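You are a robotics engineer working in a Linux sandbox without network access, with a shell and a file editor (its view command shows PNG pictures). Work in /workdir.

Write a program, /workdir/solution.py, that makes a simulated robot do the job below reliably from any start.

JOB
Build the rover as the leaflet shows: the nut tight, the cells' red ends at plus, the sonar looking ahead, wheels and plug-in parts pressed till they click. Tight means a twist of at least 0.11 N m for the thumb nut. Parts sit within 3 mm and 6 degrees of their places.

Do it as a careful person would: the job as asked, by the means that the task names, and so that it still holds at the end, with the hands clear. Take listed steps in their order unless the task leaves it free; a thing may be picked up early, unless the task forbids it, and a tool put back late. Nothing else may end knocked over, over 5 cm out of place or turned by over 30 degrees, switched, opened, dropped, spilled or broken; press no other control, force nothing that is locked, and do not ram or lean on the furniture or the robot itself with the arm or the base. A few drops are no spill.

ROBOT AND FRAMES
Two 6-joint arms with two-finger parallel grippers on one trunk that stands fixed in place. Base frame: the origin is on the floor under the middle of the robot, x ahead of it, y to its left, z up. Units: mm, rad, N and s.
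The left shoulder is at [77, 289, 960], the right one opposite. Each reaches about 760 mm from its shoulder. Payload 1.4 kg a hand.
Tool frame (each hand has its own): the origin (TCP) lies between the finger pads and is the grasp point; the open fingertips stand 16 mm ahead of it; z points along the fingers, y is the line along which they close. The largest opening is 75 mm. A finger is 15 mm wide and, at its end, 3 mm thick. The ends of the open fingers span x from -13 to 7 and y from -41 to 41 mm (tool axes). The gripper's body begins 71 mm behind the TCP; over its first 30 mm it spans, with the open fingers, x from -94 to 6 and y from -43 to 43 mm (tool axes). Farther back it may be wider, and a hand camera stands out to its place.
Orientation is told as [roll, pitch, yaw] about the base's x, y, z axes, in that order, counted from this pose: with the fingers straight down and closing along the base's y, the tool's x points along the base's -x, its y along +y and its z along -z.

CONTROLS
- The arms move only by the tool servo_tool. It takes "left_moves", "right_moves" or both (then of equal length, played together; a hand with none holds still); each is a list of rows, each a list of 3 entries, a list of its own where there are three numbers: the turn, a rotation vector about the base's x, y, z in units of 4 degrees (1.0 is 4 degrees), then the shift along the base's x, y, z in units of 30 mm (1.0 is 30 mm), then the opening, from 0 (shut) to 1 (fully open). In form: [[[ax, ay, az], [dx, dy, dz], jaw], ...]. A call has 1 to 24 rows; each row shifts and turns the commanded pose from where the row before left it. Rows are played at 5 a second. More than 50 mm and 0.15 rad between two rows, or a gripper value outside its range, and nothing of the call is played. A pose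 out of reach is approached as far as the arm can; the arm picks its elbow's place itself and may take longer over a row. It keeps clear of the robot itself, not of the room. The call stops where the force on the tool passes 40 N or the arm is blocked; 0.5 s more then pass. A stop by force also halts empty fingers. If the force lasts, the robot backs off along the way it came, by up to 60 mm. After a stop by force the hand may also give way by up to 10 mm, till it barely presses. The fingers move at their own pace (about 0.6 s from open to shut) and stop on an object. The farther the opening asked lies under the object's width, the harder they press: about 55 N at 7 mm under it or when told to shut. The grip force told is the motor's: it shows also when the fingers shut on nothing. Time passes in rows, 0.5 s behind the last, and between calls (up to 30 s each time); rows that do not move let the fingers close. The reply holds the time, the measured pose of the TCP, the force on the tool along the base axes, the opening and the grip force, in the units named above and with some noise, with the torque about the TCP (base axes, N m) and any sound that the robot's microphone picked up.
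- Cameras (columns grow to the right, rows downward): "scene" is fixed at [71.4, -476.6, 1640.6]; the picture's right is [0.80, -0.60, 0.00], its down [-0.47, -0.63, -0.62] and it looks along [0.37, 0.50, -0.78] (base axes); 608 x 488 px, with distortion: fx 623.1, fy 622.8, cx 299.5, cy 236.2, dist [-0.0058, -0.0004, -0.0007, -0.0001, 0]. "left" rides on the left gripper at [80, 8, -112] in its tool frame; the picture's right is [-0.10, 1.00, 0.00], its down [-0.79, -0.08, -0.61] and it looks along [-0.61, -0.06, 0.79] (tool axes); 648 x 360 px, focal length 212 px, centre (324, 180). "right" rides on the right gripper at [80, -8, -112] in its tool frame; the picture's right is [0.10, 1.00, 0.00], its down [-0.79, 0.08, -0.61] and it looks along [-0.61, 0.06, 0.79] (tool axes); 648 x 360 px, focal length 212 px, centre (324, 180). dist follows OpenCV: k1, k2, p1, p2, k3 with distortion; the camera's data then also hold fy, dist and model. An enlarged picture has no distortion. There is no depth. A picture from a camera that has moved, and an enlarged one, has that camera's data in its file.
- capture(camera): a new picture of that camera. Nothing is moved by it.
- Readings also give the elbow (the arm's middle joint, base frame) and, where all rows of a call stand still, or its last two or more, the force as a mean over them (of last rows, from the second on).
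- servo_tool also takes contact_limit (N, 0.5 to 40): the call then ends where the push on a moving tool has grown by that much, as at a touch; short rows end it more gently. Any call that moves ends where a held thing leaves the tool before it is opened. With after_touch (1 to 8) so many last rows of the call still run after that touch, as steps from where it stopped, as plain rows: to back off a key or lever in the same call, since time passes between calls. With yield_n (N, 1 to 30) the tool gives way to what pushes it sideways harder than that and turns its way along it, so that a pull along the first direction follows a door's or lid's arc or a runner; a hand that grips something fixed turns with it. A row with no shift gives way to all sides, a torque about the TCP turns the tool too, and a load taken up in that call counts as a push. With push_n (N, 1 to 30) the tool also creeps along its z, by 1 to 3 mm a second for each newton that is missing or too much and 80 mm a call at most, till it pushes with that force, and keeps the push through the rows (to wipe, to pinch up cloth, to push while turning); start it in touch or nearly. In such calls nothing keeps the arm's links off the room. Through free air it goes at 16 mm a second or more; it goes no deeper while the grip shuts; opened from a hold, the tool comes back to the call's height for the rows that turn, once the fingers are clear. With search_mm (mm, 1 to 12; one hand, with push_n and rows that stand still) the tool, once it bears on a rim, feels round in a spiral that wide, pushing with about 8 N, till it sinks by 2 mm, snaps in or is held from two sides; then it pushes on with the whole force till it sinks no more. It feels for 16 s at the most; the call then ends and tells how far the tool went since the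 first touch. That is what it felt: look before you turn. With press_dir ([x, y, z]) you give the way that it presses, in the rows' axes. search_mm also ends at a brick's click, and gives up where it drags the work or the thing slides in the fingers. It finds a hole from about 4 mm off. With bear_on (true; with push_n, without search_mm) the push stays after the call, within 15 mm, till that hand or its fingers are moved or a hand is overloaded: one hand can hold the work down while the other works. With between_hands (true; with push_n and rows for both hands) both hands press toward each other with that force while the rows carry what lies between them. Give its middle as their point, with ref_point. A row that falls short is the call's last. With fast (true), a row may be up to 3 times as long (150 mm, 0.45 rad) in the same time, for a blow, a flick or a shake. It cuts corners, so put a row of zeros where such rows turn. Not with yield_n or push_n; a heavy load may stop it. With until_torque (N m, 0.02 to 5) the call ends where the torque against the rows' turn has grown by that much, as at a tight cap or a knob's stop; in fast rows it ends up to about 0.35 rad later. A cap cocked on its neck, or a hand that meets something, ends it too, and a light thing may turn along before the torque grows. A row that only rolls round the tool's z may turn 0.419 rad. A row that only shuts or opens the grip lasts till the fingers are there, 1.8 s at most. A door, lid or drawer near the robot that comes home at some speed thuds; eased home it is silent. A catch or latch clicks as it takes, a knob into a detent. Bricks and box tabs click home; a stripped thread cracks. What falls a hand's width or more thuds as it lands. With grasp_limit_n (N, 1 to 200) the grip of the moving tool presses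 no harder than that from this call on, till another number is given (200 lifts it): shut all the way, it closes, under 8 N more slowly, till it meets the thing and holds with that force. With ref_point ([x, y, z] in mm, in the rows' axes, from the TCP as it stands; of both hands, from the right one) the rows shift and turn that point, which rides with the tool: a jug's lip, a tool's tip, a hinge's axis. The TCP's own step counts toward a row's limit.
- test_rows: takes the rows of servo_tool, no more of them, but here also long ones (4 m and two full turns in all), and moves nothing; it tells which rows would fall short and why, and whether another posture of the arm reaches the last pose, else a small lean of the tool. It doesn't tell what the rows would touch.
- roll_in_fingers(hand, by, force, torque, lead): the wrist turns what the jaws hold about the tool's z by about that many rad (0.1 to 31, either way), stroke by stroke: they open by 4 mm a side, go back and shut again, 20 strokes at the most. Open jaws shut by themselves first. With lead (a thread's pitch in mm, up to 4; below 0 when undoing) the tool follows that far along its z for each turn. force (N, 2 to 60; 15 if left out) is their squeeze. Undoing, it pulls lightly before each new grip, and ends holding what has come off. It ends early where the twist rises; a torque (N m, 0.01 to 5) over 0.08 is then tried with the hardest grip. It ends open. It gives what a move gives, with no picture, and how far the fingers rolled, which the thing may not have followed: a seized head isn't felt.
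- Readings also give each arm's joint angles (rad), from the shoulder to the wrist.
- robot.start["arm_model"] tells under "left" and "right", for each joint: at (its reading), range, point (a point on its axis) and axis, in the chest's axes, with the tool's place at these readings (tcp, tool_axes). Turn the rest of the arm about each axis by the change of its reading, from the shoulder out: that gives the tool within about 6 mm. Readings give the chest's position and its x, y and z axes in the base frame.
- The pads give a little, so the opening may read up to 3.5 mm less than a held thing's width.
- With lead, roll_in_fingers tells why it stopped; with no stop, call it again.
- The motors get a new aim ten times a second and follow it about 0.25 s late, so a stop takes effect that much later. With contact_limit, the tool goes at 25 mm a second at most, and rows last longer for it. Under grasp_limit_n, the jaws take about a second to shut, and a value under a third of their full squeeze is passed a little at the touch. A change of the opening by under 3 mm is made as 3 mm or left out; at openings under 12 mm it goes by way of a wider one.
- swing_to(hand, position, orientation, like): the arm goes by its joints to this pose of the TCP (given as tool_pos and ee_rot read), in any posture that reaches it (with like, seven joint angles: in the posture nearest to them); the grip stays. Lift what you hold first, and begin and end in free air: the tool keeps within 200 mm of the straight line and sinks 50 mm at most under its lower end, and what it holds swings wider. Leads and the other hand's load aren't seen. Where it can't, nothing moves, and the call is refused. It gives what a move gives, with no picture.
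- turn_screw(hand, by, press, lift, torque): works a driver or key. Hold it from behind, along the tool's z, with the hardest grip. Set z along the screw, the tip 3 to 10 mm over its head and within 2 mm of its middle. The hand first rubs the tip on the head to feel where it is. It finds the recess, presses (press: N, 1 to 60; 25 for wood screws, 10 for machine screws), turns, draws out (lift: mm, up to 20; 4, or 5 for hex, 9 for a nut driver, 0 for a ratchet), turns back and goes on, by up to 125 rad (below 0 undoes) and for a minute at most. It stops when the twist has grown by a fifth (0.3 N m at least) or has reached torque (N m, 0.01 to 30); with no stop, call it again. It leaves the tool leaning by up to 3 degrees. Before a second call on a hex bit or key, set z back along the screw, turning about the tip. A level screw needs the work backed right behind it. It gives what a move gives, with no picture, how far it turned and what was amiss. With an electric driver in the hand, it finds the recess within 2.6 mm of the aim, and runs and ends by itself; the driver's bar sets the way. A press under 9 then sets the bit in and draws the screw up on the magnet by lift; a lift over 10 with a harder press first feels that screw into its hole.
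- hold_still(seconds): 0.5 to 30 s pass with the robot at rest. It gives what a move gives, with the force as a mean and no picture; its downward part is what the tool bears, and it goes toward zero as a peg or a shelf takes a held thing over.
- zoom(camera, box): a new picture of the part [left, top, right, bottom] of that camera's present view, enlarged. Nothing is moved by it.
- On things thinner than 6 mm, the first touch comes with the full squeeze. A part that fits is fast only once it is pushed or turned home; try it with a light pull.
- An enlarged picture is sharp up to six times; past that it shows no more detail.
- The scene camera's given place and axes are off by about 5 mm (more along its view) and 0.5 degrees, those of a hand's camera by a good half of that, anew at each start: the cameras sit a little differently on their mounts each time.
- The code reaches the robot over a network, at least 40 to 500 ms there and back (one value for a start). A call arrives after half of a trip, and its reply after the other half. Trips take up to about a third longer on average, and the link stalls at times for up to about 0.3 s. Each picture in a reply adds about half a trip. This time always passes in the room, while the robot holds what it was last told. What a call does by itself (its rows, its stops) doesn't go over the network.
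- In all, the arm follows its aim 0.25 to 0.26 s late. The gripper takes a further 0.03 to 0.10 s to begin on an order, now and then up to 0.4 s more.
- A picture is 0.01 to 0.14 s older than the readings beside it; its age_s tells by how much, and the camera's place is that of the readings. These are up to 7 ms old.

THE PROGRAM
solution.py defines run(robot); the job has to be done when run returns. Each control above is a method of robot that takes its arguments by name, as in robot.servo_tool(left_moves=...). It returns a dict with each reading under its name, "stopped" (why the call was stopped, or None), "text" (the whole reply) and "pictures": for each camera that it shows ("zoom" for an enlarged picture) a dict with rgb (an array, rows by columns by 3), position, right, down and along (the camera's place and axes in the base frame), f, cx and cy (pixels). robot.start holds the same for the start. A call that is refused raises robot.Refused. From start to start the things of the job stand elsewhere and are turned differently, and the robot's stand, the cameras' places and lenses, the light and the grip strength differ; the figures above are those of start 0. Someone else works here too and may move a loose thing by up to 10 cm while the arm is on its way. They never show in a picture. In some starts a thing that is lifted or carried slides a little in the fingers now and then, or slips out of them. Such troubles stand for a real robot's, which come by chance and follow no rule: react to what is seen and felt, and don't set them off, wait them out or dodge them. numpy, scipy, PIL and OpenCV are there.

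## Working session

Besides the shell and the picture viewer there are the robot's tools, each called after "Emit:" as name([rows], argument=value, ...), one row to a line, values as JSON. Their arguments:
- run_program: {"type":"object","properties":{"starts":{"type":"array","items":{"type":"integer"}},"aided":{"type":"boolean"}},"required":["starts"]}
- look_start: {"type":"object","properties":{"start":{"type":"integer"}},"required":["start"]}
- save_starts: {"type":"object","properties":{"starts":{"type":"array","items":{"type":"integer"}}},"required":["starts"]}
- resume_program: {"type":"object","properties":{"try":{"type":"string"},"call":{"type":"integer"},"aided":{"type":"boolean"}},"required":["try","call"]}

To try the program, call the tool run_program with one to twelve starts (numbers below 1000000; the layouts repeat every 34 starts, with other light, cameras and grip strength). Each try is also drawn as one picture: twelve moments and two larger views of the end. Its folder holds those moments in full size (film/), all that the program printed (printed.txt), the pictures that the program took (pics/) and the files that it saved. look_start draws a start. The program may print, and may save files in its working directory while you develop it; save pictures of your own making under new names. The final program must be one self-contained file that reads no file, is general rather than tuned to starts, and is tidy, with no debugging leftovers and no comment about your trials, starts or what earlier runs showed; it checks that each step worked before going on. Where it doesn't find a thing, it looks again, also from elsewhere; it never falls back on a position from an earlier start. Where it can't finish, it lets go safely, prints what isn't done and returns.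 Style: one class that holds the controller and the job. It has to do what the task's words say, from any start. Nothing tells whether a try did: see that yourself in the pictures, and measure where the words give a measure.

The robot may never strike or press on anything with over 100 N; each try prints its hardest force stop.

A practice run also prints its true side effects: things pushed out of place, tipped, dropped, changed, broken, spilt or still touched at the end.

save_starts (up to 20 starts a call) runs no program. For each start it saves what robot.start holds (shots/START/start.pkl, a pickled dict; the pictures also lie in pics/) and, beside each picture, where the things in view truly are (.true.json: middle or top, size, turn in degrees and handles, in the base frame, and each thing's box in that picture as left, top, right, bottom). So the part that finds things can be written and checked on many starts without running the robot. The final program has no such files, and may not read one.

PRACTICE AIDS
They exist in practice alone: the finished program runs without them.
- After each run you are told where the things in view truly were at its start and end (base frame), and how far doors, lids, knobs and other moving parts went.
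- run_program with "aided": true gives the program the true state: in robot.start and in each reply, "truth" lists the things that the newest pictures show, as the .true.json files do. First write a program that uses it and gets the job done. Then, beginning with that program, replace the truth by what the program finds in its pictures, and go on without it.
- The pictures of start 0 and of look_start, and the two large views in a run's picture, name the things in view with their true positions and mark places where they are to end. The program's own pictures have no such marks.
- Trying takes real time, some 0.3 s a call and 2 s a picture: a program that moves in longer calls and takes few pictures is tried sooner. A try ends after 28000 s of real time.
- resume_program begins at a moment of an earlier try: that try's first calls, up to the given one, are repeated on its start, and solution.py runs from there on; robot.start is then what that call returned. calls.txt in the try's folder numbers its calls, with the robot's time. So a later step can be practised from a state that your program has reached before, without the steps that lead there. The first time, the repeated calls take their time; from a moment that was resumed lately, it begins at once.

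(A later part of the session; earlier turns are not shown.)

Emit:
run_program(starts=[26,12,64,37,48,50,52,53,54,55,57,58])

```text
start 26: the program ran to its end; ended at 2290 s after 1232 calls; force stops 0; side effects: none; picture: runs/070_start26/film.png
truly, at the start (base frame, mm): rover chassis middle [458.0, -83.0, 766.0], turned 109.0 degrees; gear motor middle [311.0, 108.0, 750.0], turned -126.0 degrees; gear motor middle [323.0, -219.0, 750.0], turned -95.0 degrees; motor clamp middle [474.0, 382.0, 746.0], turned -2.0 degrees; rover wheel middle [472.0, 180.0, 768.0], turned -168.0 degrees; round cell middle [440.0, 132.0, 755.0], turned -78.0 degrees; line sensor middle [276.0, -63.0, 747.0], turned 108.0 degrees; rover wheel middle [489.0, 102.0, 768.0], turned -168.0 degrees; round cell middle [401.0, 123.0, 755.0], turned -78.0 degrees; line sensor middle [407.0, -288.0, 747.0], turned 57.0 degrees; thumb nut middle [569.0, 45.0, 747.0], turned -1.0 degrees; rover controller middle [288.0, -288.0, 748.0], turned -89.0 degrees; radio module middle [314.0, -347.0, 748.0], turned 126.0 degrees; sonar module middle [547.0, -428.0, 750.0], turned 53.0 degrees; tail lamp middle [284.0, -127.0, 748.0], turned -123.0 degrees; small propeller middle [305.0, 545.0, 746.0], turned -86.0 degrees
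truly, at the end (base frame, mm): rover chassis middle [361.0, -172.0, 766.0], turned 75.0 degrees; gear motor middle [304.0, -120.0, 762.0], turned -107.0 degrees; gear motor middle [285.0, -189.0, 762.0], turned -63.0 degrees; motor clamp middle [295.0, -154.0, 774.0], turned -105.0 degrees; rover wheel middle [310.0, -96.0, 762.0], turned -15.0 degrees; round cell middle [343.0, -167.0, 761.0], turned 76.0 degrees; line sensor middle [455.0, -236.0, 765.0], turned -15.0 degrees; rover wheel middle [279.0, -212.0, 762.0], turned -15.0 degrees; round cell middle [383.0, -178.0, 761.0], turned 75.0 degrees; line sensor middle [474.0, -164.0, 765.0], turned -106.0 degrees; thumb nut middle [294.0, -154.0, 788.0], turned -109.0 degrees; rover controller middle [420.0, -209.0, 760.0], turned -105.0 degrees; radio module middle [433.0, -159.0, 760.0], turned 75.0 degrees; sonar module middle [468.0, -201.0, 766.0], turned 75.0 degrees; tail lamp middle [255.0, -144.0, 770.0], turned -3.0 degrees; small propeller middle [305.0, 545.0, 746.0], turned -86.0 degrees
The rover is built.

start 12: the program ran to its end; ended at 3525 s after 1842 calls; force stops 0; side effects: none; picture: runs/070_start12/film.png
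truly, at the start (base frame, mm): rover chassis middle [488.0, 56.0, 766.0], turned -95.0 degrees; gear motor middle [320.0, 127.0, 750.0], turned -94.0 degrees; gear motor middle [484.0, -53.0, 750.0], turned -102.0 degrees; motor clamp middle [377.0, 306.0, 746.0], turned -127.0 degrees; rover wheel middle [581.0, 329.0, 768.0], turned 159.0 degrees; round cell middle [527.0, 306.0, 755.0], turned -111.0 degrees; line sensor middle [426.0, -32.0, 747.0], turned -81.0 degrees; rover wheel middle [553.0, 254.0, 768.0], turned 159.0 degrees; round cell middle [490.0, 320.0, 755.0], turned -111.0 degrees; line sensor middle [348.0, -77.0, 747.0], turned 77.0 degrees; thumb nut middle [490.0, 162.0, 747.0], turned -65.0 degrees; rover controller middle [389.0, 160.0, 748.0], turned 30.0 degrees; radio module middle [546.0, -281.0, 748.0], turned -163.0 degrees; sonar module middle [495.0, -120.0, 750.0], turned 4.0 degrees; tail lamp middle [478.0, -266.0, 748.0], turned -121.0 degrees; small propeller middle [355.0, 645.0, 746.0], turned -86.0 degrees
truly, at the end (base frame, mm): rover chassis middle [422.0, 133.0, 766.0], turned -88.0 degrees; gear motor middle [492.0, 99.0, 762.0], turned 91.0 degrees; gear motor middle [491.0, 170.0, 762.0], turned -19.0 degrees; motor clamp middle [491.0, 135.0, 774.0], turned 91.0 degrees; rover wheel middle [493.0, 75.0, 762.0], turned 2.0 degrees; round cell middle [442.0, 134.0, 761.0], turned -88.0 degrees; line sensor middle [315.0, 167.0, 765.0], turned 1.0 degrees; rover wheel middle [490.0, 195.0, 762.0], turned 1.0 degrees; round cell middle [400.0, 132.0, 762.0], turned -88.0 degrees; line sensor middle [317.0, 93.0, 765.0], turned -178.0 degrees; thumb nut middle [492.0, 135.0, 788.0], turned -5.0 degrees; rover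 controller middle [356.0, 151.0, 760.0], turned -89.0 degrees; radio module middle [357.0, 100.0, 760.0], turned -89.0 degrees; sonar module middle [312.0, 130.0, 766.0], turned -89.0 degrees; tail lamp middle [532.0, 136.0, 770.0], turned -27.0 degrees; small propeller middle [355.0, 645.0, 746.0], turned -86.0 degrees
Setback (press the wheels home): a wheel is not pressed home.
Setback (press the wheels home): a wheel is not pressed home.
Setback (press the wheels home): the chassis is not where it was.
Setback (press the wheels home): the wheel is not in its seat.
Setback (mount the wheel): the wheel does not go on.
Setback (press the wheels home): the chassis is not where it was.
Setback (press the wheels home): the wheel is not in its seat.
Setback (mount the sonar): the sonar is not where it was put.
The rover is built.

start 64: the program ran to its end; ended at 2300 s after 1482 calls; force stops 0; side effects: none; picture: runs/070_start64/film.png
truly, at the start (base frame, mm): rover chassis middle [455.0, -149.0, 766.0], turned 88.0 degrees; gear motor middle [429.0, 56.0, 750.0], turned -85.0 degrees; gear motor middle [437.0, -268.0, 750.0], turned -50.0 degrees; motor clamp middle [534.0, -16.0, 746.0], turned -171.0 degrees; rover wheel middle [588.0, 175.0, 768.0], turned 175.0 degrees; round cell middle [543.0, 138.0, 755.0], turned -95.0 degrees; line sensor middle [382.0, -55.0, 747.0], turned 9.0 degrees; rover wheel middle [582.0, 95.0, 768.0], turned 175.0 degrees; round cell middle [503.0, 141.0, 755.0], turned -95.0 degrees; line sensor middle [467.0, -435.0, 747.0], turned -100.0 degrees; thumb nut middle [609.0, -82.0, 747.0], turned 12.0 degrees; rover controller middle [348.0, -392.0, 748.0], turned 96.0 degrees; radio module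 middle [434.0, -58.0, 748.0], turned -98.0 degrees; sonar module middle [343.0, -307.0, 750.0], turned 21.0 degrees; tail lamp middle [611.0, -373.0, 748.0], turned 119.0 degrees; small propeller middle [355.0, 495.0, 746.0], turned -86.0 degrees
truly, at the end (base frame, mm): rover chassis middle [399.0, -148.0, 766.0], turned 78.0 degrees; gear motor middle [324.0, -168.0, 762.0], turned 35.0 degrees; gear motor middle [339.0, -99.0, 762.0], turned 78.0 degrees; motor clamp middle [332.0, -133.0, 774.0], turned -102.0 degrees; round cell middle [421.0, -153.0, 761.0], turned 78.0 degrees; line sensor middle [511.0, -134.0, 765.0], turned -102.0 degrees; round cell middle [380.0, -144.0, 761.0], turned 78.0 degrees; line sensor middle [496.0, -206.0, 765.0], turned 168.0 degrees; thumb nut middle [331.0, -134.0, 788.0], turned -6.0 degrees; rover controller middle [459.0, -181.0, 760.0], turned -102.0 degrees; radio module middle [470.0, -131.0, 760.0], turned -102.0 degrees; sonar module middle [507.0, -171.0, 766.0], turned 78.0 degrees; tail lamp middle [291.0, -125.0, 770.0], turned -44.0 degrees; small propeller middle [355.0, 495.0, 746.0], turned -86.0 degrees; small propeller middle [407.0, 495.0, 746.0], turned -89.0 degrees; speed control module middle [370.0, 615.0, 745.0], turned -82.0 degrees
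Setback (mount the wheel): the wheel does not go on.
The rover is built.

start 37: the program ran to its end; ended at 2308 s after 1345 calls; force stops 0; side effects: none; picture: runs/070_start37/film.png
truly, at the start (base frame, mm): rover chassis middle [501.0, 201.0, 766.0], turned 81.0 degrees; gear motor middle [440.0, 325.0, 750.0], turned -73.0 degrees; gear motor middle [477.0, 73.0, 750.0], turned -106.0 degrees; motor clamp middle [448.0, 526.0, 746.0], turned -62.0 degrees; rover wheel middle [642.0, 471.0, 768.0], turned 165.0 degrees; round cell middle [591.0, 444.0, 755.0], turned -105.0 degrees; line sensor middle [459.0, -21.0, 747.0], turned -42.0 degrees; rover wheel middle [621.0, 394.0, 768.0], turned 165.0 degrees; round cell middle [553.0, 455.0, 755.0], turned -105.0 degrees; line sensor middle [536.0, -177.0, 747.0], turned 109.0 degrees; thumb nut middle [636.0, 318.0, 747.0], turned -42.0 degrees; rover controller middle [511.0, 315.0, 748.0], turned -2.0 degrees; radio module middle [455.0, -145.0, 748.0], turned 60.0 degrees; sonar module middle [410.0, 38.0, 750.0], turned 8.0 degrees; tail lamp middle [606.0, -53.0, 748.0], turned 47.0 degrees; small propeller middle [405.0, 795.0, 746.0], turned -86.0 degrees
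truly, at the end (base frame, mm): rover chassis middle [451.0, 200.0, 766.0], turned 164.0 degrees; gear motor middle [467.0, 123.0, 762.0], turned 164.0 degrees; gear motor middle [398.0, 143.0, 762.0], turned 159.0 degrees; motor clamp middle [433.0, 133.0, 774.0], turned 164.0 degrees; rover wheel middle [490.0, 116.0, 762.0], turned -105.0 degrees; round cell middle [458.0, 221.0, 761.0], turned 165.0 degrees; line sensor middle [445.0, 312.0, 765.0], turned 164.0 degrees; rover wheel middle [375.0, 149.0, 762.0], turned 74.0 degrees; round cell middle [446.0, 181.0, 761.0], turned 164.0 degrees; line sensor middle [516.0, 292.0, 765.0], turned -106.0 degrees; thumb nut middle [432.0, 133.0, 788.0], turned 8.0 degrees; rover controller middle [489.0, 257.0, 760.0], turned -16.0 degrees; radio module middle [440.0, 271.0, 760.0], turned 164.0 degrees; sonar module middle [640.0, 189.0, 750.0], turned 115.0 degrees; tail lamp middle [421.0, 93.0, 770.0], turned 147.0 degrees; small propeller middle [405.0, 795.0, 746.0], turned -86.0 degrees
Setback (mount the sonar): the sonar is not in its seat.
Setback (mount the sonar): the sonar is not where it was.
Setback (mount the sonar): the sonar is not where it was.
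Setback (mount the sonar): the sonar is not where it was.
Setback (mount the sonar): the sonar is not where it was.
Setback (mount the sonar): the sonar is not where it was.
Setback (mount the sonar): the sonar is not where it was.
Not done: mount the sonar, and what follows that in the leaflet.

start 48: the program ran to its end; ended at 2692 s after 1725 calls; force stops 0; side effects: none; picture: runs/070_start48/film.png
truly, at the start (base frame, mm): rover chassis middle [339.0, -85.0, 766.0], turned -100.0 degrees; gear motor middle [251.0, 81.0, 750.0], turned -108.0 degrees; gear motor middle [269.0, -230.0, 750.0], turned -59.0 degrees; motor clamp middle [308.0, 148.0, 746.0], turned 98.0 degrees; rover wheel middle [475.0, 264.0, 768.0], turned -177.0 degrees; round cell middle [435.0, 222.0, 755.0], turned -87.0 degrees; line sensor middle [462.0, 33.0, 747.0], turned 174.0 degrees; rover wheel middle [479.0, 184.0, 768.0], turned -177.0 degrees; round cell middle [395.0, 219.0, 755.0], turned -87.0 degrees; line sensor middle [414.0, 74.0, 747.0], turned -140.0 degrees; thumb nut middle [506.0, -28.0, 747.0], turned 163.0 degrees; rover controller middle [386.0, -197.0, 748.0], turned 6.0 degrees; radio module middle [320.0, -190.0, 748.0], turned -9.0 degrees; sonar module middle [631.0, -325.0, 750.0], turned 89.0 degrees; tail lamp middle [393.0, -295.0, 748.0], turned -36.0 degrees; wheel rest middle [442.0, 222.0, 747.0], turned -87.0 degrees
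truly, at the end (base frame, mm): rover chassis middle [377.0, -103.0, 766.0], turned -94.0 degrees; gear motor middle [449.0, -73.0, 762.0], turned -41.0 degrees; gear motor middle [444.0, -144.0, 762.0], turned -95.0 degrees; motor clamp middle [446.0, -108.0, 774.0], turned 86.0 degrees; rover wheel middle [442.0, -168.0, 762.0], turned -4.0 degrees; round cell middle [397.0, -105.0, 761.0], turned -94.0 degrees; line sensor middle [268.0, -132.0, 765.0], turned -4.0 degrees; rover wheel middle [451.0, -49.0, 762.0], turned -4.0 degrees; round cell middle [355.0, -102.0, 762.0], turned -94.0 degrees; line sensor middle [274.0, -58.0, 765.0], turned 87.0 degrees; rover controller middle [313.0, -78.0, 760.0], turned 86.0 degrees; radio module middle [310.0, -129.0, 760.0], turned 85.0 degrees; sonar module middle [267.0, -95.0, 766.0], turned -95.0 degrees; tail lamp middle [487.0, -112.0, 770.0], turned 21.0 degrees; small propeller middle [255.0, 545.0, 746.0], turned -86.0 degrees; small propeller middle [307.0, 545.0, 746.0], turned -89.0 degrees
Setback (bring the chassis within reach): the chassis is not where it was.
Setback (mount the wheel): the wheel does not go on.
Setback (mount the wheel): stopped in row 8 (left hand): the held thing left the tool; the commanded pose is now the measured one.
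Setback (bring the chassis within reach): the wheel slipped out of the fingers.
The rover is built.

start 50: the program ran to its end; ended at 2321 s after 1216 calls; force stops 0; side effects: none; picture: runs/070_start50/film.png
truly, at the start (base frame, mm): rover chassis middle [364.0, -132.0, 766.0], turned -80.0 degrees; gear motor middle [237.0, -1.0, 750.0], turned -93.0 degrees; gear motor middle [362.0, -313.0, 750.0], turned -87.0 degrees; motor clamp middle [286.0, 83.0, 746.0], turned 98.0 degrees; rover wheel middle [481.0, 173.0, 768.0], turned 167.0 degrees; round cell middle [431.0, 143.0, 755.0], turned -103.0 degrees; line sensor middle [425.0, -234.0, 747.0], turned -99.0 degrees; rover wheel middle [463.0, 95.0, 768.0], turned 167.0 degrees; round cell middle [392.0, 152.0, 755.0], turned -103.0 degrees; line sensor middle [325.0, -371.0, 747.0], turned -3.0 degrees; thumb nut middle [492.0, -12.0, 747.0], turned 155.0 degrees; rover controller middle [395.0, 9.0, 748.0], turned -58.0 degrees; radio module middle [376.0, -395.0, 748.0], turned 128.0 degrees; sonar module middle [277.0, -327.0, 750.0], turned 4.0 degrees; tail lamp middle [518.0, -449.0, 748.0], turned -78.0 degrees; wheel rest middle [437.0, 141.0, 747.0], turned -103.0 degrees
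truly, at the end (base frame, mm): rover chassis middle [359.0, -153.0, 766.0], turned -93.0 degrees; gear motor middle [430.0, -121.0, 762.0], turned 85.0 degrees; gear motor middle [426.0, -192.0, 762.0], turned -93.0 degrees; motor clamp middle [428.0, -155.0, 774.0], turned 87.0 degrees; rover wheel middle [425.0, -216.0, 762.0], turned 178.0 degrees; round cell middle [378.0, -154.0, 761.0], turned -93.0 degrees; line sensor middle [254.0, -110.0, 765.0], turned 88.0 degrees; rover wheel middle [431.0, -96.0, 762.0], turned -3.0 degrees; round cell middle [336.0, -151.0, 761.0], turned -92.0 degrees; line sensor middle [250.0, -184.0, 765.0], turned -93.0 degrees; thumb nut middle [428.0, -156.0, 788.0], turned -147.0 degrees; rover controller middle [294.0, -129.0, 760.0], turned -93.0 degrees; radio module middle [292.0, -180.0, 760.0], turned -93.0 degrees; sonar module middle [248.0, -147.0, 766.0], turned -93.0 degrees; tail lamp middle [469.0, -158.0, 770.0], turned 78.0 degrees; small propeller middle [255.0, 495.0, 746.0], turned -86.0 degrees
Setback (tighten the thumb nut): the arm would come too near the robot itself.
The rover is built.

start 52: the program ran to its end; ended at 3621 s after 2301 calls; force stops 0; side effects: none; picture: runs/070_start52/film.png
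truly, at the start (base frame, mm): rover chassis middle [343.0, -136.0, 766.0], turned -83.0 degrees; gear motor middle [242.0, 41.0, 750.0], turned -86.0 degrees; gear motor middle [419.0, -314.0, 750.0], turned -125.0 degrees; motor clamp middle [379.0, 298.0, 746.0], turned -160.0 degrees; rover wheel middle [485.0, 143.0, 768.0], turned 172.0 degrees; round cell middle [438.0, 109.0, 755.0], turned -98.0 degrees; line sensor middle [358.0, -38.0, 747.0], turned 131.0 degrees; rover wheel middle [474.0, 63.0, 768.0], turned 172.0 degrees; round cell middle [399.0, 115.0, 755.0], turned -98.0 degrees; line sensor middle [519.0, -360.0, 747.0], turned -119.0 degrees; thumb nut middle [514.0, -81.0, 747.0], turned -61.0 degrees; rover controller middle [353.0, -400.0, 748.0], turned -63.0 degrees; radio module middle [233.0, -445.0, 748.0], turned -146.0 degrees; sonar module middle [464.0, -484.0, 750.0], turned 35.0 degrees; tail lamp middle [312.0, -231.0, 748.0], turned -164.0 degrees; small propeller middle [307.0, 495.0, 746.0], turned -89.0 degrees
truly, at the end (base frame, mm): rover chassis middle [351.0, -114.0, 766.0], turned -88.0 degrees; gear motor middle [419.0, -76.0, 762.0], turned -79.0 degrees; gear motor middle [422.0, -147.0, 762.0], turned -88.0 degrees; motor clamp middle [420.0, -111.0, 774.0], turned 92.0 degrees; rover wheel middle [422.0, -171.0, 762.0], turned -178.0 degrees; round cell middle [370.0, -113.0, 761.0], turned -88.0 degrees; line sensor middle [246.0, -154.0, 765.0], turned 92.0 degrees; rover wheel middle [419.0, -52.0, 762.0], turned 2.0 degrees; round cell middle [328.0, -114.0, 761.0], turned -88.0 degrees; line sensor middle [244.0, -84.0, 765.0], turned 2.0 degrees; thumb nut middle [420.0, -112.0, 788.0], turned -179.0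 degrees; rover controller middle [285.0, -96.0, 760.0], turned 91.0 degrees; radio module middle [286.0, -147.0, 760.0], turned -88.0 degrees; sonar module middle [464.0, -484.0, 750.0], turned 35.0 degrees; tail lamp middle [312.0, -231.0, 748.0], turned -164.0 degrees; small propeller middle [255.0, 495.0, 746.0], turned -86.0 degrees
Setback (press the line sensor home): the line sensor needs a harder push.
Setback (press the line sensor home): the line sensor does not go home.
Setback (press the line sensor home): the line sensor is not in its seat.
Setback (find the line sensor): a line sensor is nowhere to be seen.
Setback (mount the line sensor): the line sensor is not where it was.
Setback (find the line sensor): a line sensor is nowhere to be seen.
Setback (find the line sensor): a line sensor is nowhere to be seen.
Setback (find the line sensor): a line sensor is nowhere to be seen.
Setback (find the line sensor): a line sensor is nowhere to be seen.
Setback (find the line sensor): a line sensor is nowhere to be seen.
Setback (find the line sensor): a line sensor is nowhere to be seen.
Setback (find the line sensor): a line sensor is nowhere to be seen.
Not done: find the line sensor, and what follows that in the leaflet.

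start 53: the program ran to its end; ended at 2039 s after 1198 calls; force stops 0; side effects: none; picture: runs/070_start53/film.png
truly, at the start (base frame, mm): rover chassis middle [388.0, 87.0, 766.0], turned -90.0 degrees; gear motor middle [273.0, 291.0, 750.0], turned -115.0 degrees; gear motor middle [231.0, 32.0, 750.0], turned -77.0 degrees; motor clamp middle [285.0, 421.0, 746.0], turned -3.0 degrees; rover wheel middle [484.0, 386.0, 768.0], turned 178.0 degrees; round cell middle [440.0, 348.0, 755.0], turned -92.0 degrees; line sensor middle [304.0, 205.0, 747.0], turned -54.0 degrees; rover wheel middle [481.0, 306.0, 768.0], turned 178.0 degrees; round cell middle [400.0, 349.0, 755.0], turned -92.0 degrees; line sensor middle [315.0, -267.0, 747.0], turned 58.0 degrees; thumb nut middle [463.0, 215.0, 747.0], turned 23.0 degrees; rover controller middle [582.0, -172.0, 748.0], turned -127.0 degrees; radio module middle [334.0, -1.0, 748.0], turned 174.0 degrees; sonar module middle [414.0, -3.0, 750.0], turned -98.0 degrees; tail lamp middle [281.0, -34.0, 748.0], turned -70.0 degrees; wheel rest middle [447.0, 348.0, 747.0], turned -92.0 degrees
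truly, at the end (base frame, mm): rover chassis middle [380.0, 117.0, 766.0], turned -90.0 degrees; gear motor middle [449.0, 81.0, 762.0], turned 77.0 degrees; gear motor middle [450.0, 152.0, 762.0], turned 90.0 degrees; motor clamp middle [449.0, 117.0, 774.0], turned -91.0 degrees; rover wheel middle [449.0, 57.0, 762.0], turned 0.0 degrees; round cell middle [399.0, 117.0, 761.0], turned -90.0 degrees; line sensor middle [273.0, 80.0, 765.0], turned -91.0 degrees; rover wheel middle [450.0, 177.0, 762.0], turned 0.0 degrees; round cell middle [357.0, 117.0, 762.0], turned -90.0 degrees; line sensor middle [274.0, 154.0, 765.0], turned 0.0 degrees; thumb nut middle [449.0, 117.0, 788.0], turned -12.0 degrees; rover controller middle [314.0, 137.0, 760.0], turned 90.0 degrees; radio module middle [314.0, 86.0, 760.0], turned 90.0 degrees; sonar module middle [269.0, 118.0, 766.0], turned -91.0 degrees; tail lamp middle [490.0, 116.0, 770.0], turned -90.0 degrees; small propeller middle [255.0, 695.0, 746.0], turned -86.0 degrees
The rover is built.

start 54: the program ran to its end; ended at 2024 s after 1218 calls; force stops 0; side effects: none; picture: runs/070_start54/film.png
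truly, at the start (base frame, mm): rover chassis middle [495.0, 9.0, 766.0], turned -96.0 degrees; gear motor middle [406.0, 124.0, 750.0], turned -112.0 degrees; gear motor middle [487.0, -147.0, 750.0], turned -98.0 degrees; motor clamp middle [394.0, 296.0, 746.0], turned 133.0 degrees; rover wheel middle [583.0, 283.0, 768.0], turned -177.0 degrees; round cell middle [543.0, 241.0, 755.0], turned -87.0 degrees; line sensor middle [559.0, -360.0, 747.0], turned 139.0 degrees; rover wheel middle [587.0, 203.0, 768.0], turned -177.0 degrees; round cell middle [503.0, 239.0, 755.0], turned -87.0 degrees; line sensor middle [537.0, -165.0, 747.0], turned -144.0 degrees; thumb nut middle [567.0, 132.0, 747.0], turned -84.0 degrees; rover controller middle [388.0, -126.0, 748.0], turned 162.0 degrees; radio module middle [444.0, -109.0, 748.0], turned -166.0 degrees; sonar module middle [396.0, -205.0, 750.0], turned -24.0 degrees; tail lamp middle [410.0, -287.0, 748.0], turned 136.0 degrees; wheel rest middle [550.0, 241.0, 747.0], turned -87.0 degrees
truly, at the end (base frame, mm): rover chassis middle [412.0, -168.0, 766.0], turned -90.0 degrees; gear motor middle [481.0, -133.0, 762.0], turned -90.0 degrees; gear motor middle [481.0, -204.0, 762.0], turned -163.0 degrees; motor clamp middle [482.0, -169.0, 774.0], turned -90.0 degrees; rover wheel middle [481.0, -228.0, 762.0], turned 180.0 degrees; round cell middle [431.0, -168.0, 761.0], turned -90.0 degrees; line sensor middle [305.0, -204.0, 765.0], turned -1.0 degrees; rover wheel middle [482.0, -109.0, 762.0], turned 0.0 degrees; round cell middle [389.0, -168.0, 761.0], turned -90.0 degrees; line sensor middle [306.0, -130.0, 765.0], turned -1.0 degrees; thumb nut middle [481.0, -168.0, 788.0], turned 175.0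 degrees; rover controller middle [346.0, -147.0, 760.0], turned 89.0 degrees; sonar module middle [301.0, -167.0, 766.0], turned -90.0 degrees; tail lamp middle [522.0, -169.0, 770.0], turned -178.0 degrees; small propeller middle [355.0, 595.0, 746.0], turned -86.0 degrees; small propeller middle [407.0, 595.0, 746.0], turned -89.0 degrees
The rover is built.

start 55: the program ran to its end; ended at 2386 s after 1461 calls; force stops 0; side effects: none; picture: runs/070_start55/film.png
truly, at the start (base frame, mm): rover chassis middle [459.0, -4.0, 766.0], turned -111.0 degrees; gear motor middle [363.0, 150.0, 750.0], turned -113.0 degrees; gear motor middle [443.0, -205.0, 750.0], turned -88.0 degrees; motor clamp middle [388.0, 274.0, 746.0], turned -68.0 degrees; rover wheel middle [582.0, 292.0, 768.0], turned -170.0 degrees; round cell middle [547.0, 245.0, 755.0], turned -80.0 degrees; line sensor middle [503.0, -141.0, 747.0], turned 143.0 degrees; rover wheel middle [595.0, 213.0, 768.0], turned -170.0 degrees; round cell middle [508.0, 239.0, 755.0], turned -80.0 degrees; line sensor middle [695.0, -335.0, 747.0], turned -29.0 degrees; thumb nut middle [576.0, 129.0, 747.0], turned -177.0 degrees; rover controller middle [382.0, -141.0, 748.0], turned -142.0 degrees; radio module middle [474.0, -358.0, 748.0], turned 83.0 degrees; sonar module middle [362.0, -267.0, 750.0], turned -49.0 degrees; tail lamp middle [445.0, -307.0, 748.0], turned -52.0 degrees; small propeller middle [355.0, 595.0, 746.0], turned -86.0 degrees
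truly, at the end (base frame, mm): rover chassis middle [397.0, -145.0, 766.0], turned -80.0 degrees; gear motor middle [459.0, -98.0, 762.0], turned -84.0 degrees; gear motor middle [472.0, -168.0, 762.0], turned -79.0 degrees; motor clamp middle [465.0, -133.0, 774.0], turned 101.0 degrees; rover wheel middle [477.0, -191.0, 762.0], turned -169.0 degrees; round cell middle [416.0, -142.0, 761.0], turned -80.0 degrees; line sensor middle [286.0, -128.0, 765.0], turned -170.0 degrees; rover wheel middle [455.0, -74.0, 762.0], turned 10.0 degrees; round cell middle [375.0, -149.0, 761.0], turned -79.0 degrees; line sensor middle [299.0, -201.0, 765.0], turned -170.0 degrees; thumb nut middle [465.0, -133.0, 788.0], turned 122.0 degrees; rover controller middle [329.0, -137.0, 760.0], turned -80.0 degrees; radio module middle [338.0, -187.0, 760.0], turned 100.0 degrees; sonar module middle [288.0, -165.0, 766.0], turned -79.0 degrees; tail lamp middle [506.0, -125.0, 770.0], turned 55.0 degrees; small propeller middle [355.0, 595.0, 746.0], turned -86.0 degrees
Setback (press the wheels home): the wheel is not in its seat.
Setback (mount the sonar): the sonar is not where it was.
The rover is built.

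start 57: the program ran to its end; ended at 2618 s after 1499 calls; force stops 0; side effects: none; picture: runs/070_start57/film.png
truly, at the start (base frame, mm): rover chassis middle [470.0, 80.0, 766.0], turned -98.0 degrees; gear motor middle [374.0, 208.0, 750.0], turned -91.0 degrees; gear motor middle [440.0, -99.0, 750.0], turned -61.0 degrees; motor clamp middle [358.0, 318.0, 746.0], turned 56.0 degrees; rover wheel middle [558.0, 327.0, 768.0], turned 158.0 degrees; round cell middle [504.0, 306.0, 755.0], turned -112.0 degrees; line sensor middle [630.0, 126.0, 747.0], turned -79.0 degrees; rover wheel middle [527.0, 253.0, 768.0], turned 158.0 degrees; round cell middle [467.0, 321.0, 755.0], turned -112.0 degrees; line sensor middle [458.0, -224.0, 747.0], turned -9.0 degrees; thumb nut middle [609.0, 177.0, 747.0], turned -121.0 degrees; rover controller middle [504.0, -133.0, 748.0], turned 10.0 degrees; radio module middle [554.0, -25.0, 748.0], turned -27.0 degrees; sonar module middle [406.0, -176.0, 750.0], turned -53.0 degrees; tail lamp middle [621.0, -174.0, 748.0], turned 81.0 degrees; small propeller middle [355.0, 645.0, 746.0], turned -86.0 degrees
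truly, at the end (base frame, mm): rover chassis middle [408.0, -164.0, 766.0], turned -89.0 degrees; gear motor middle [477.0, -127.0, 762.0], turned -89.0 degrees; gear motor middle [478.0, -199.0, 762.0], turned -90.0 degrees; motor clamp middle [477.0, -164.0, 774.0], turned 90.0 degrees; rover wheel middle [477.0, -103.0, 762.0], turned 0.0 degrees; round cell middle [428.0, -164.0, 761.0], turned -89.0 degrees; line sensor middle [302.0, -202.0, 765.0], turned 1.0 degrees; rover wheel middle [478.0, -223.0, 762.0], turned -178.0 degrees; round cell middle [386.0, -164.0, 761.0], turned -89.0 degrees; line sensor middle [301.0, -128.0, 765.0], turned 1.0 degrees; thumb nut middle [478.0, -163.0, 788.0], turned 141.0 degrees; rover controller middle [342.0, -144.0, 760.0], turned 91.0 degrees; radio module middle [343.0, -195.0, 760.0], turned -89.0 degrees; sonar module middle [298.0, -165.0, 766.0], turned -89.0 degrees; tail lamp middle [519.0, -163.0, 770.0], turned 49.0 degrees; small propeller middle [355.0, 645.0, 746.0], turned -86.0 degrees
Setback (mount the cell): the cell cannot be taken as it was seen to lie.
The rover is built.

start 58: the program ran to its end; ended at 1806 s after 1064 calls; force stops 0; side effects: none; picture: runs/070_start58/film.png
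truly, at the start (base frame, mm): rover chassis middle [447.0, 131.0, 766.0], turned -98.0 degrees; gear motor middle [362.0, 288.0, 750.0], turned -71.0 degrees; gear motor middle [365.0, -103.0, 750.0], turned -85.0 degrees; motor clamp middle [363.0, 387.0, 746.0], turned -128.0 degrees; rover wheel middle [596.0, 381.0, 768.0], turned -178.0 degrees; round cell middle [555.0, 340.0, 755.0], turned -88.0 degrees; line sensor middle [420.0, -101.0, 747.0], turned 76.0 degrees; rover wheel middle [598.0, 301.0, 768.0], turned -178.0 degrees; round cell middle [515.0, 339.0, 755.0], turned -88.0 degrees; line sensor middle [381.0, -1.0, 747.0], turned 83.0 degrees; thumb nut middle [554.0, 231.0, 747.0], turned 64.0 degrees; rover controller middle [537.0, -90.0, 748.0], turned -48.0 degrees; radio module middle [427.0, 12.0, 748.0], turned -162.0 degrees; sonar module middle [482.0, -13.0, 750.0], turned -130.0 degrees; tail lamp middle [335.0, -239.0, 748.0], turned -66.0 degrees; wheel rest middle [562.0, 340.0, 747.0], turned -88.0 degrees
truly, at the end (base frame, mm): rover chassis middle [415.0, 175.0, 766.0], turned -85.0 degrees; gear motor middle [481.0, 216.0, 762.0], turned -41.0 degrees; gear motor middle [486.0, 145.0, 762.0], turned -86.0 degrees; motor clamp middle [483.0, 180.0, 774.0], turned 94.0 degrees; rover wheel middle [479.0, 240.0, 762.0], turned 5.0 degrees; round cell middle [434.0, 176.0, 761.0], turned -86.0 degrees; line sensor middle [306.0, 203.0, 765.0], turned 5.0 degrees; rover wheel middle [488.0, 121.0, 762.0], turned -175.0 degrees; round cell middle [392.0, 173.0, 761.0], turned -86.0 degrees; line sensor middle [311.0, 129.0, 765.0], turned 4.0 degrees; thumb nut middle [484.0, 180.0, 788.0], turned 58.0 degrees; rover controller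 middle [348.0, 189.0, 760.0], turned -86.0 degrees; radio module middle [352.0, 139.0, 760.0], turned -85.0 degrees; sonar module middle [305.0, 166.0, 766.0], turned -86.0 degrees; tail lamp middle [525.0, 183.0, 770.0], turned -86.0 degrees; small propeller middle [355.0, 695.0, 746.0], turned -86.0 degrees
Setback (mount the controller): the controller is not where it was.
The rover is built.
```

```bash
cd /workdir; wc -l src/*.py; ls runs | tail -15
```

```text
    68 src/a_geom.py
    78 src/b_shapes.py
   143 src/c_models.py
   176 src/d_vision.py
    52 src/d_wtints.py
   229 src/e_arm.py
   398 src/f_motion.py
   194 src/g_see.py
   195 src/g_survey.py
   117 src/h_plan.py
   106 src/h_station.py
   348 src/i_handle.py
   226 src/j_steps.py
   159 src/k_job.py
  2489 total
069_start7
069_start8
069_start9
070_start12
070_start26
070_start37
070_start48
070_start50
070_start52
070_start53
070_start54
070_start55
070_start57
070_start58
070_start64
```

```bash
cd /workdir; grep -h " setback \|thud\|pop\|halted" runs/070_start37/log.txt; echo; grep -h " setback \|thud\|pop\|halted" runs/070_start52/log.txt; echo;  grep -h " setback \|thud\|pop\|halted" runs/070_start12/log.txt; cat lg.sh
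```

```text
2121.9 setback the sonar is not in its seat
2143.0 setback the sonar is not where it was
2194.9 setback the sonar is not where it was
2214.4 setback the sonar is not where it was
2240.1 setback the sonar is not where it was
2267.2 setback the sonar is not where it was
2286.9 setback the sonar is not where it was

1533.8 setback the line sensor needs a harder push
1590.1 setback the line sensor does not go home
1829.3 setback the line sensor is not in its seat
2054.0 setback a line sensor is nowhere to be seen
2193.3 setback the line sensor is not where it was
2385.3 setback a line sensor is nowhere to be seen
2576.8 setback a line sensor is nowhere to be seen
2786.3 setback a line sensor is nowhere to be seen
2992.8 setback a line sensor is nowhere to be seen
3184.9 setback a line sensor is nowhere to be seen
3380.0 setback a line sensor is nowhere to be seen
3606.2 setback a line sensor is nowhere to be seen

1450.5 setback a wheel is not pressed home
1546.5 setback a wheel is not pressed home
1639.9 setback the chassis is not where it was
1686.3 setback the wheel is not in its seat
2059.6 setback the wheel does not go on
2311.1 setback the chassis is not where it was
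2357.0 setback the wheel is not in its seat
3352.9 setback the sonar is not where it was put
#!/bin/bash
# lg.sh RUN from to : condensed log
awk -v a=${2:-0} -v b=${3:-99999} '($1=="CK" && $3>=a && $3<=b) || ($1!="CK" && $1>=a && $1<=b)' /workdir/runs/$1*/log.txt | grep -v " load \| trim \| floor " | awk '/ miss /{m=$0;n++;next} {if(m!=""){print m" (x"n")";m="";n=0} print}' | sed 's/  */ /g; s/\[ /[/g' | cut -c1-130
```

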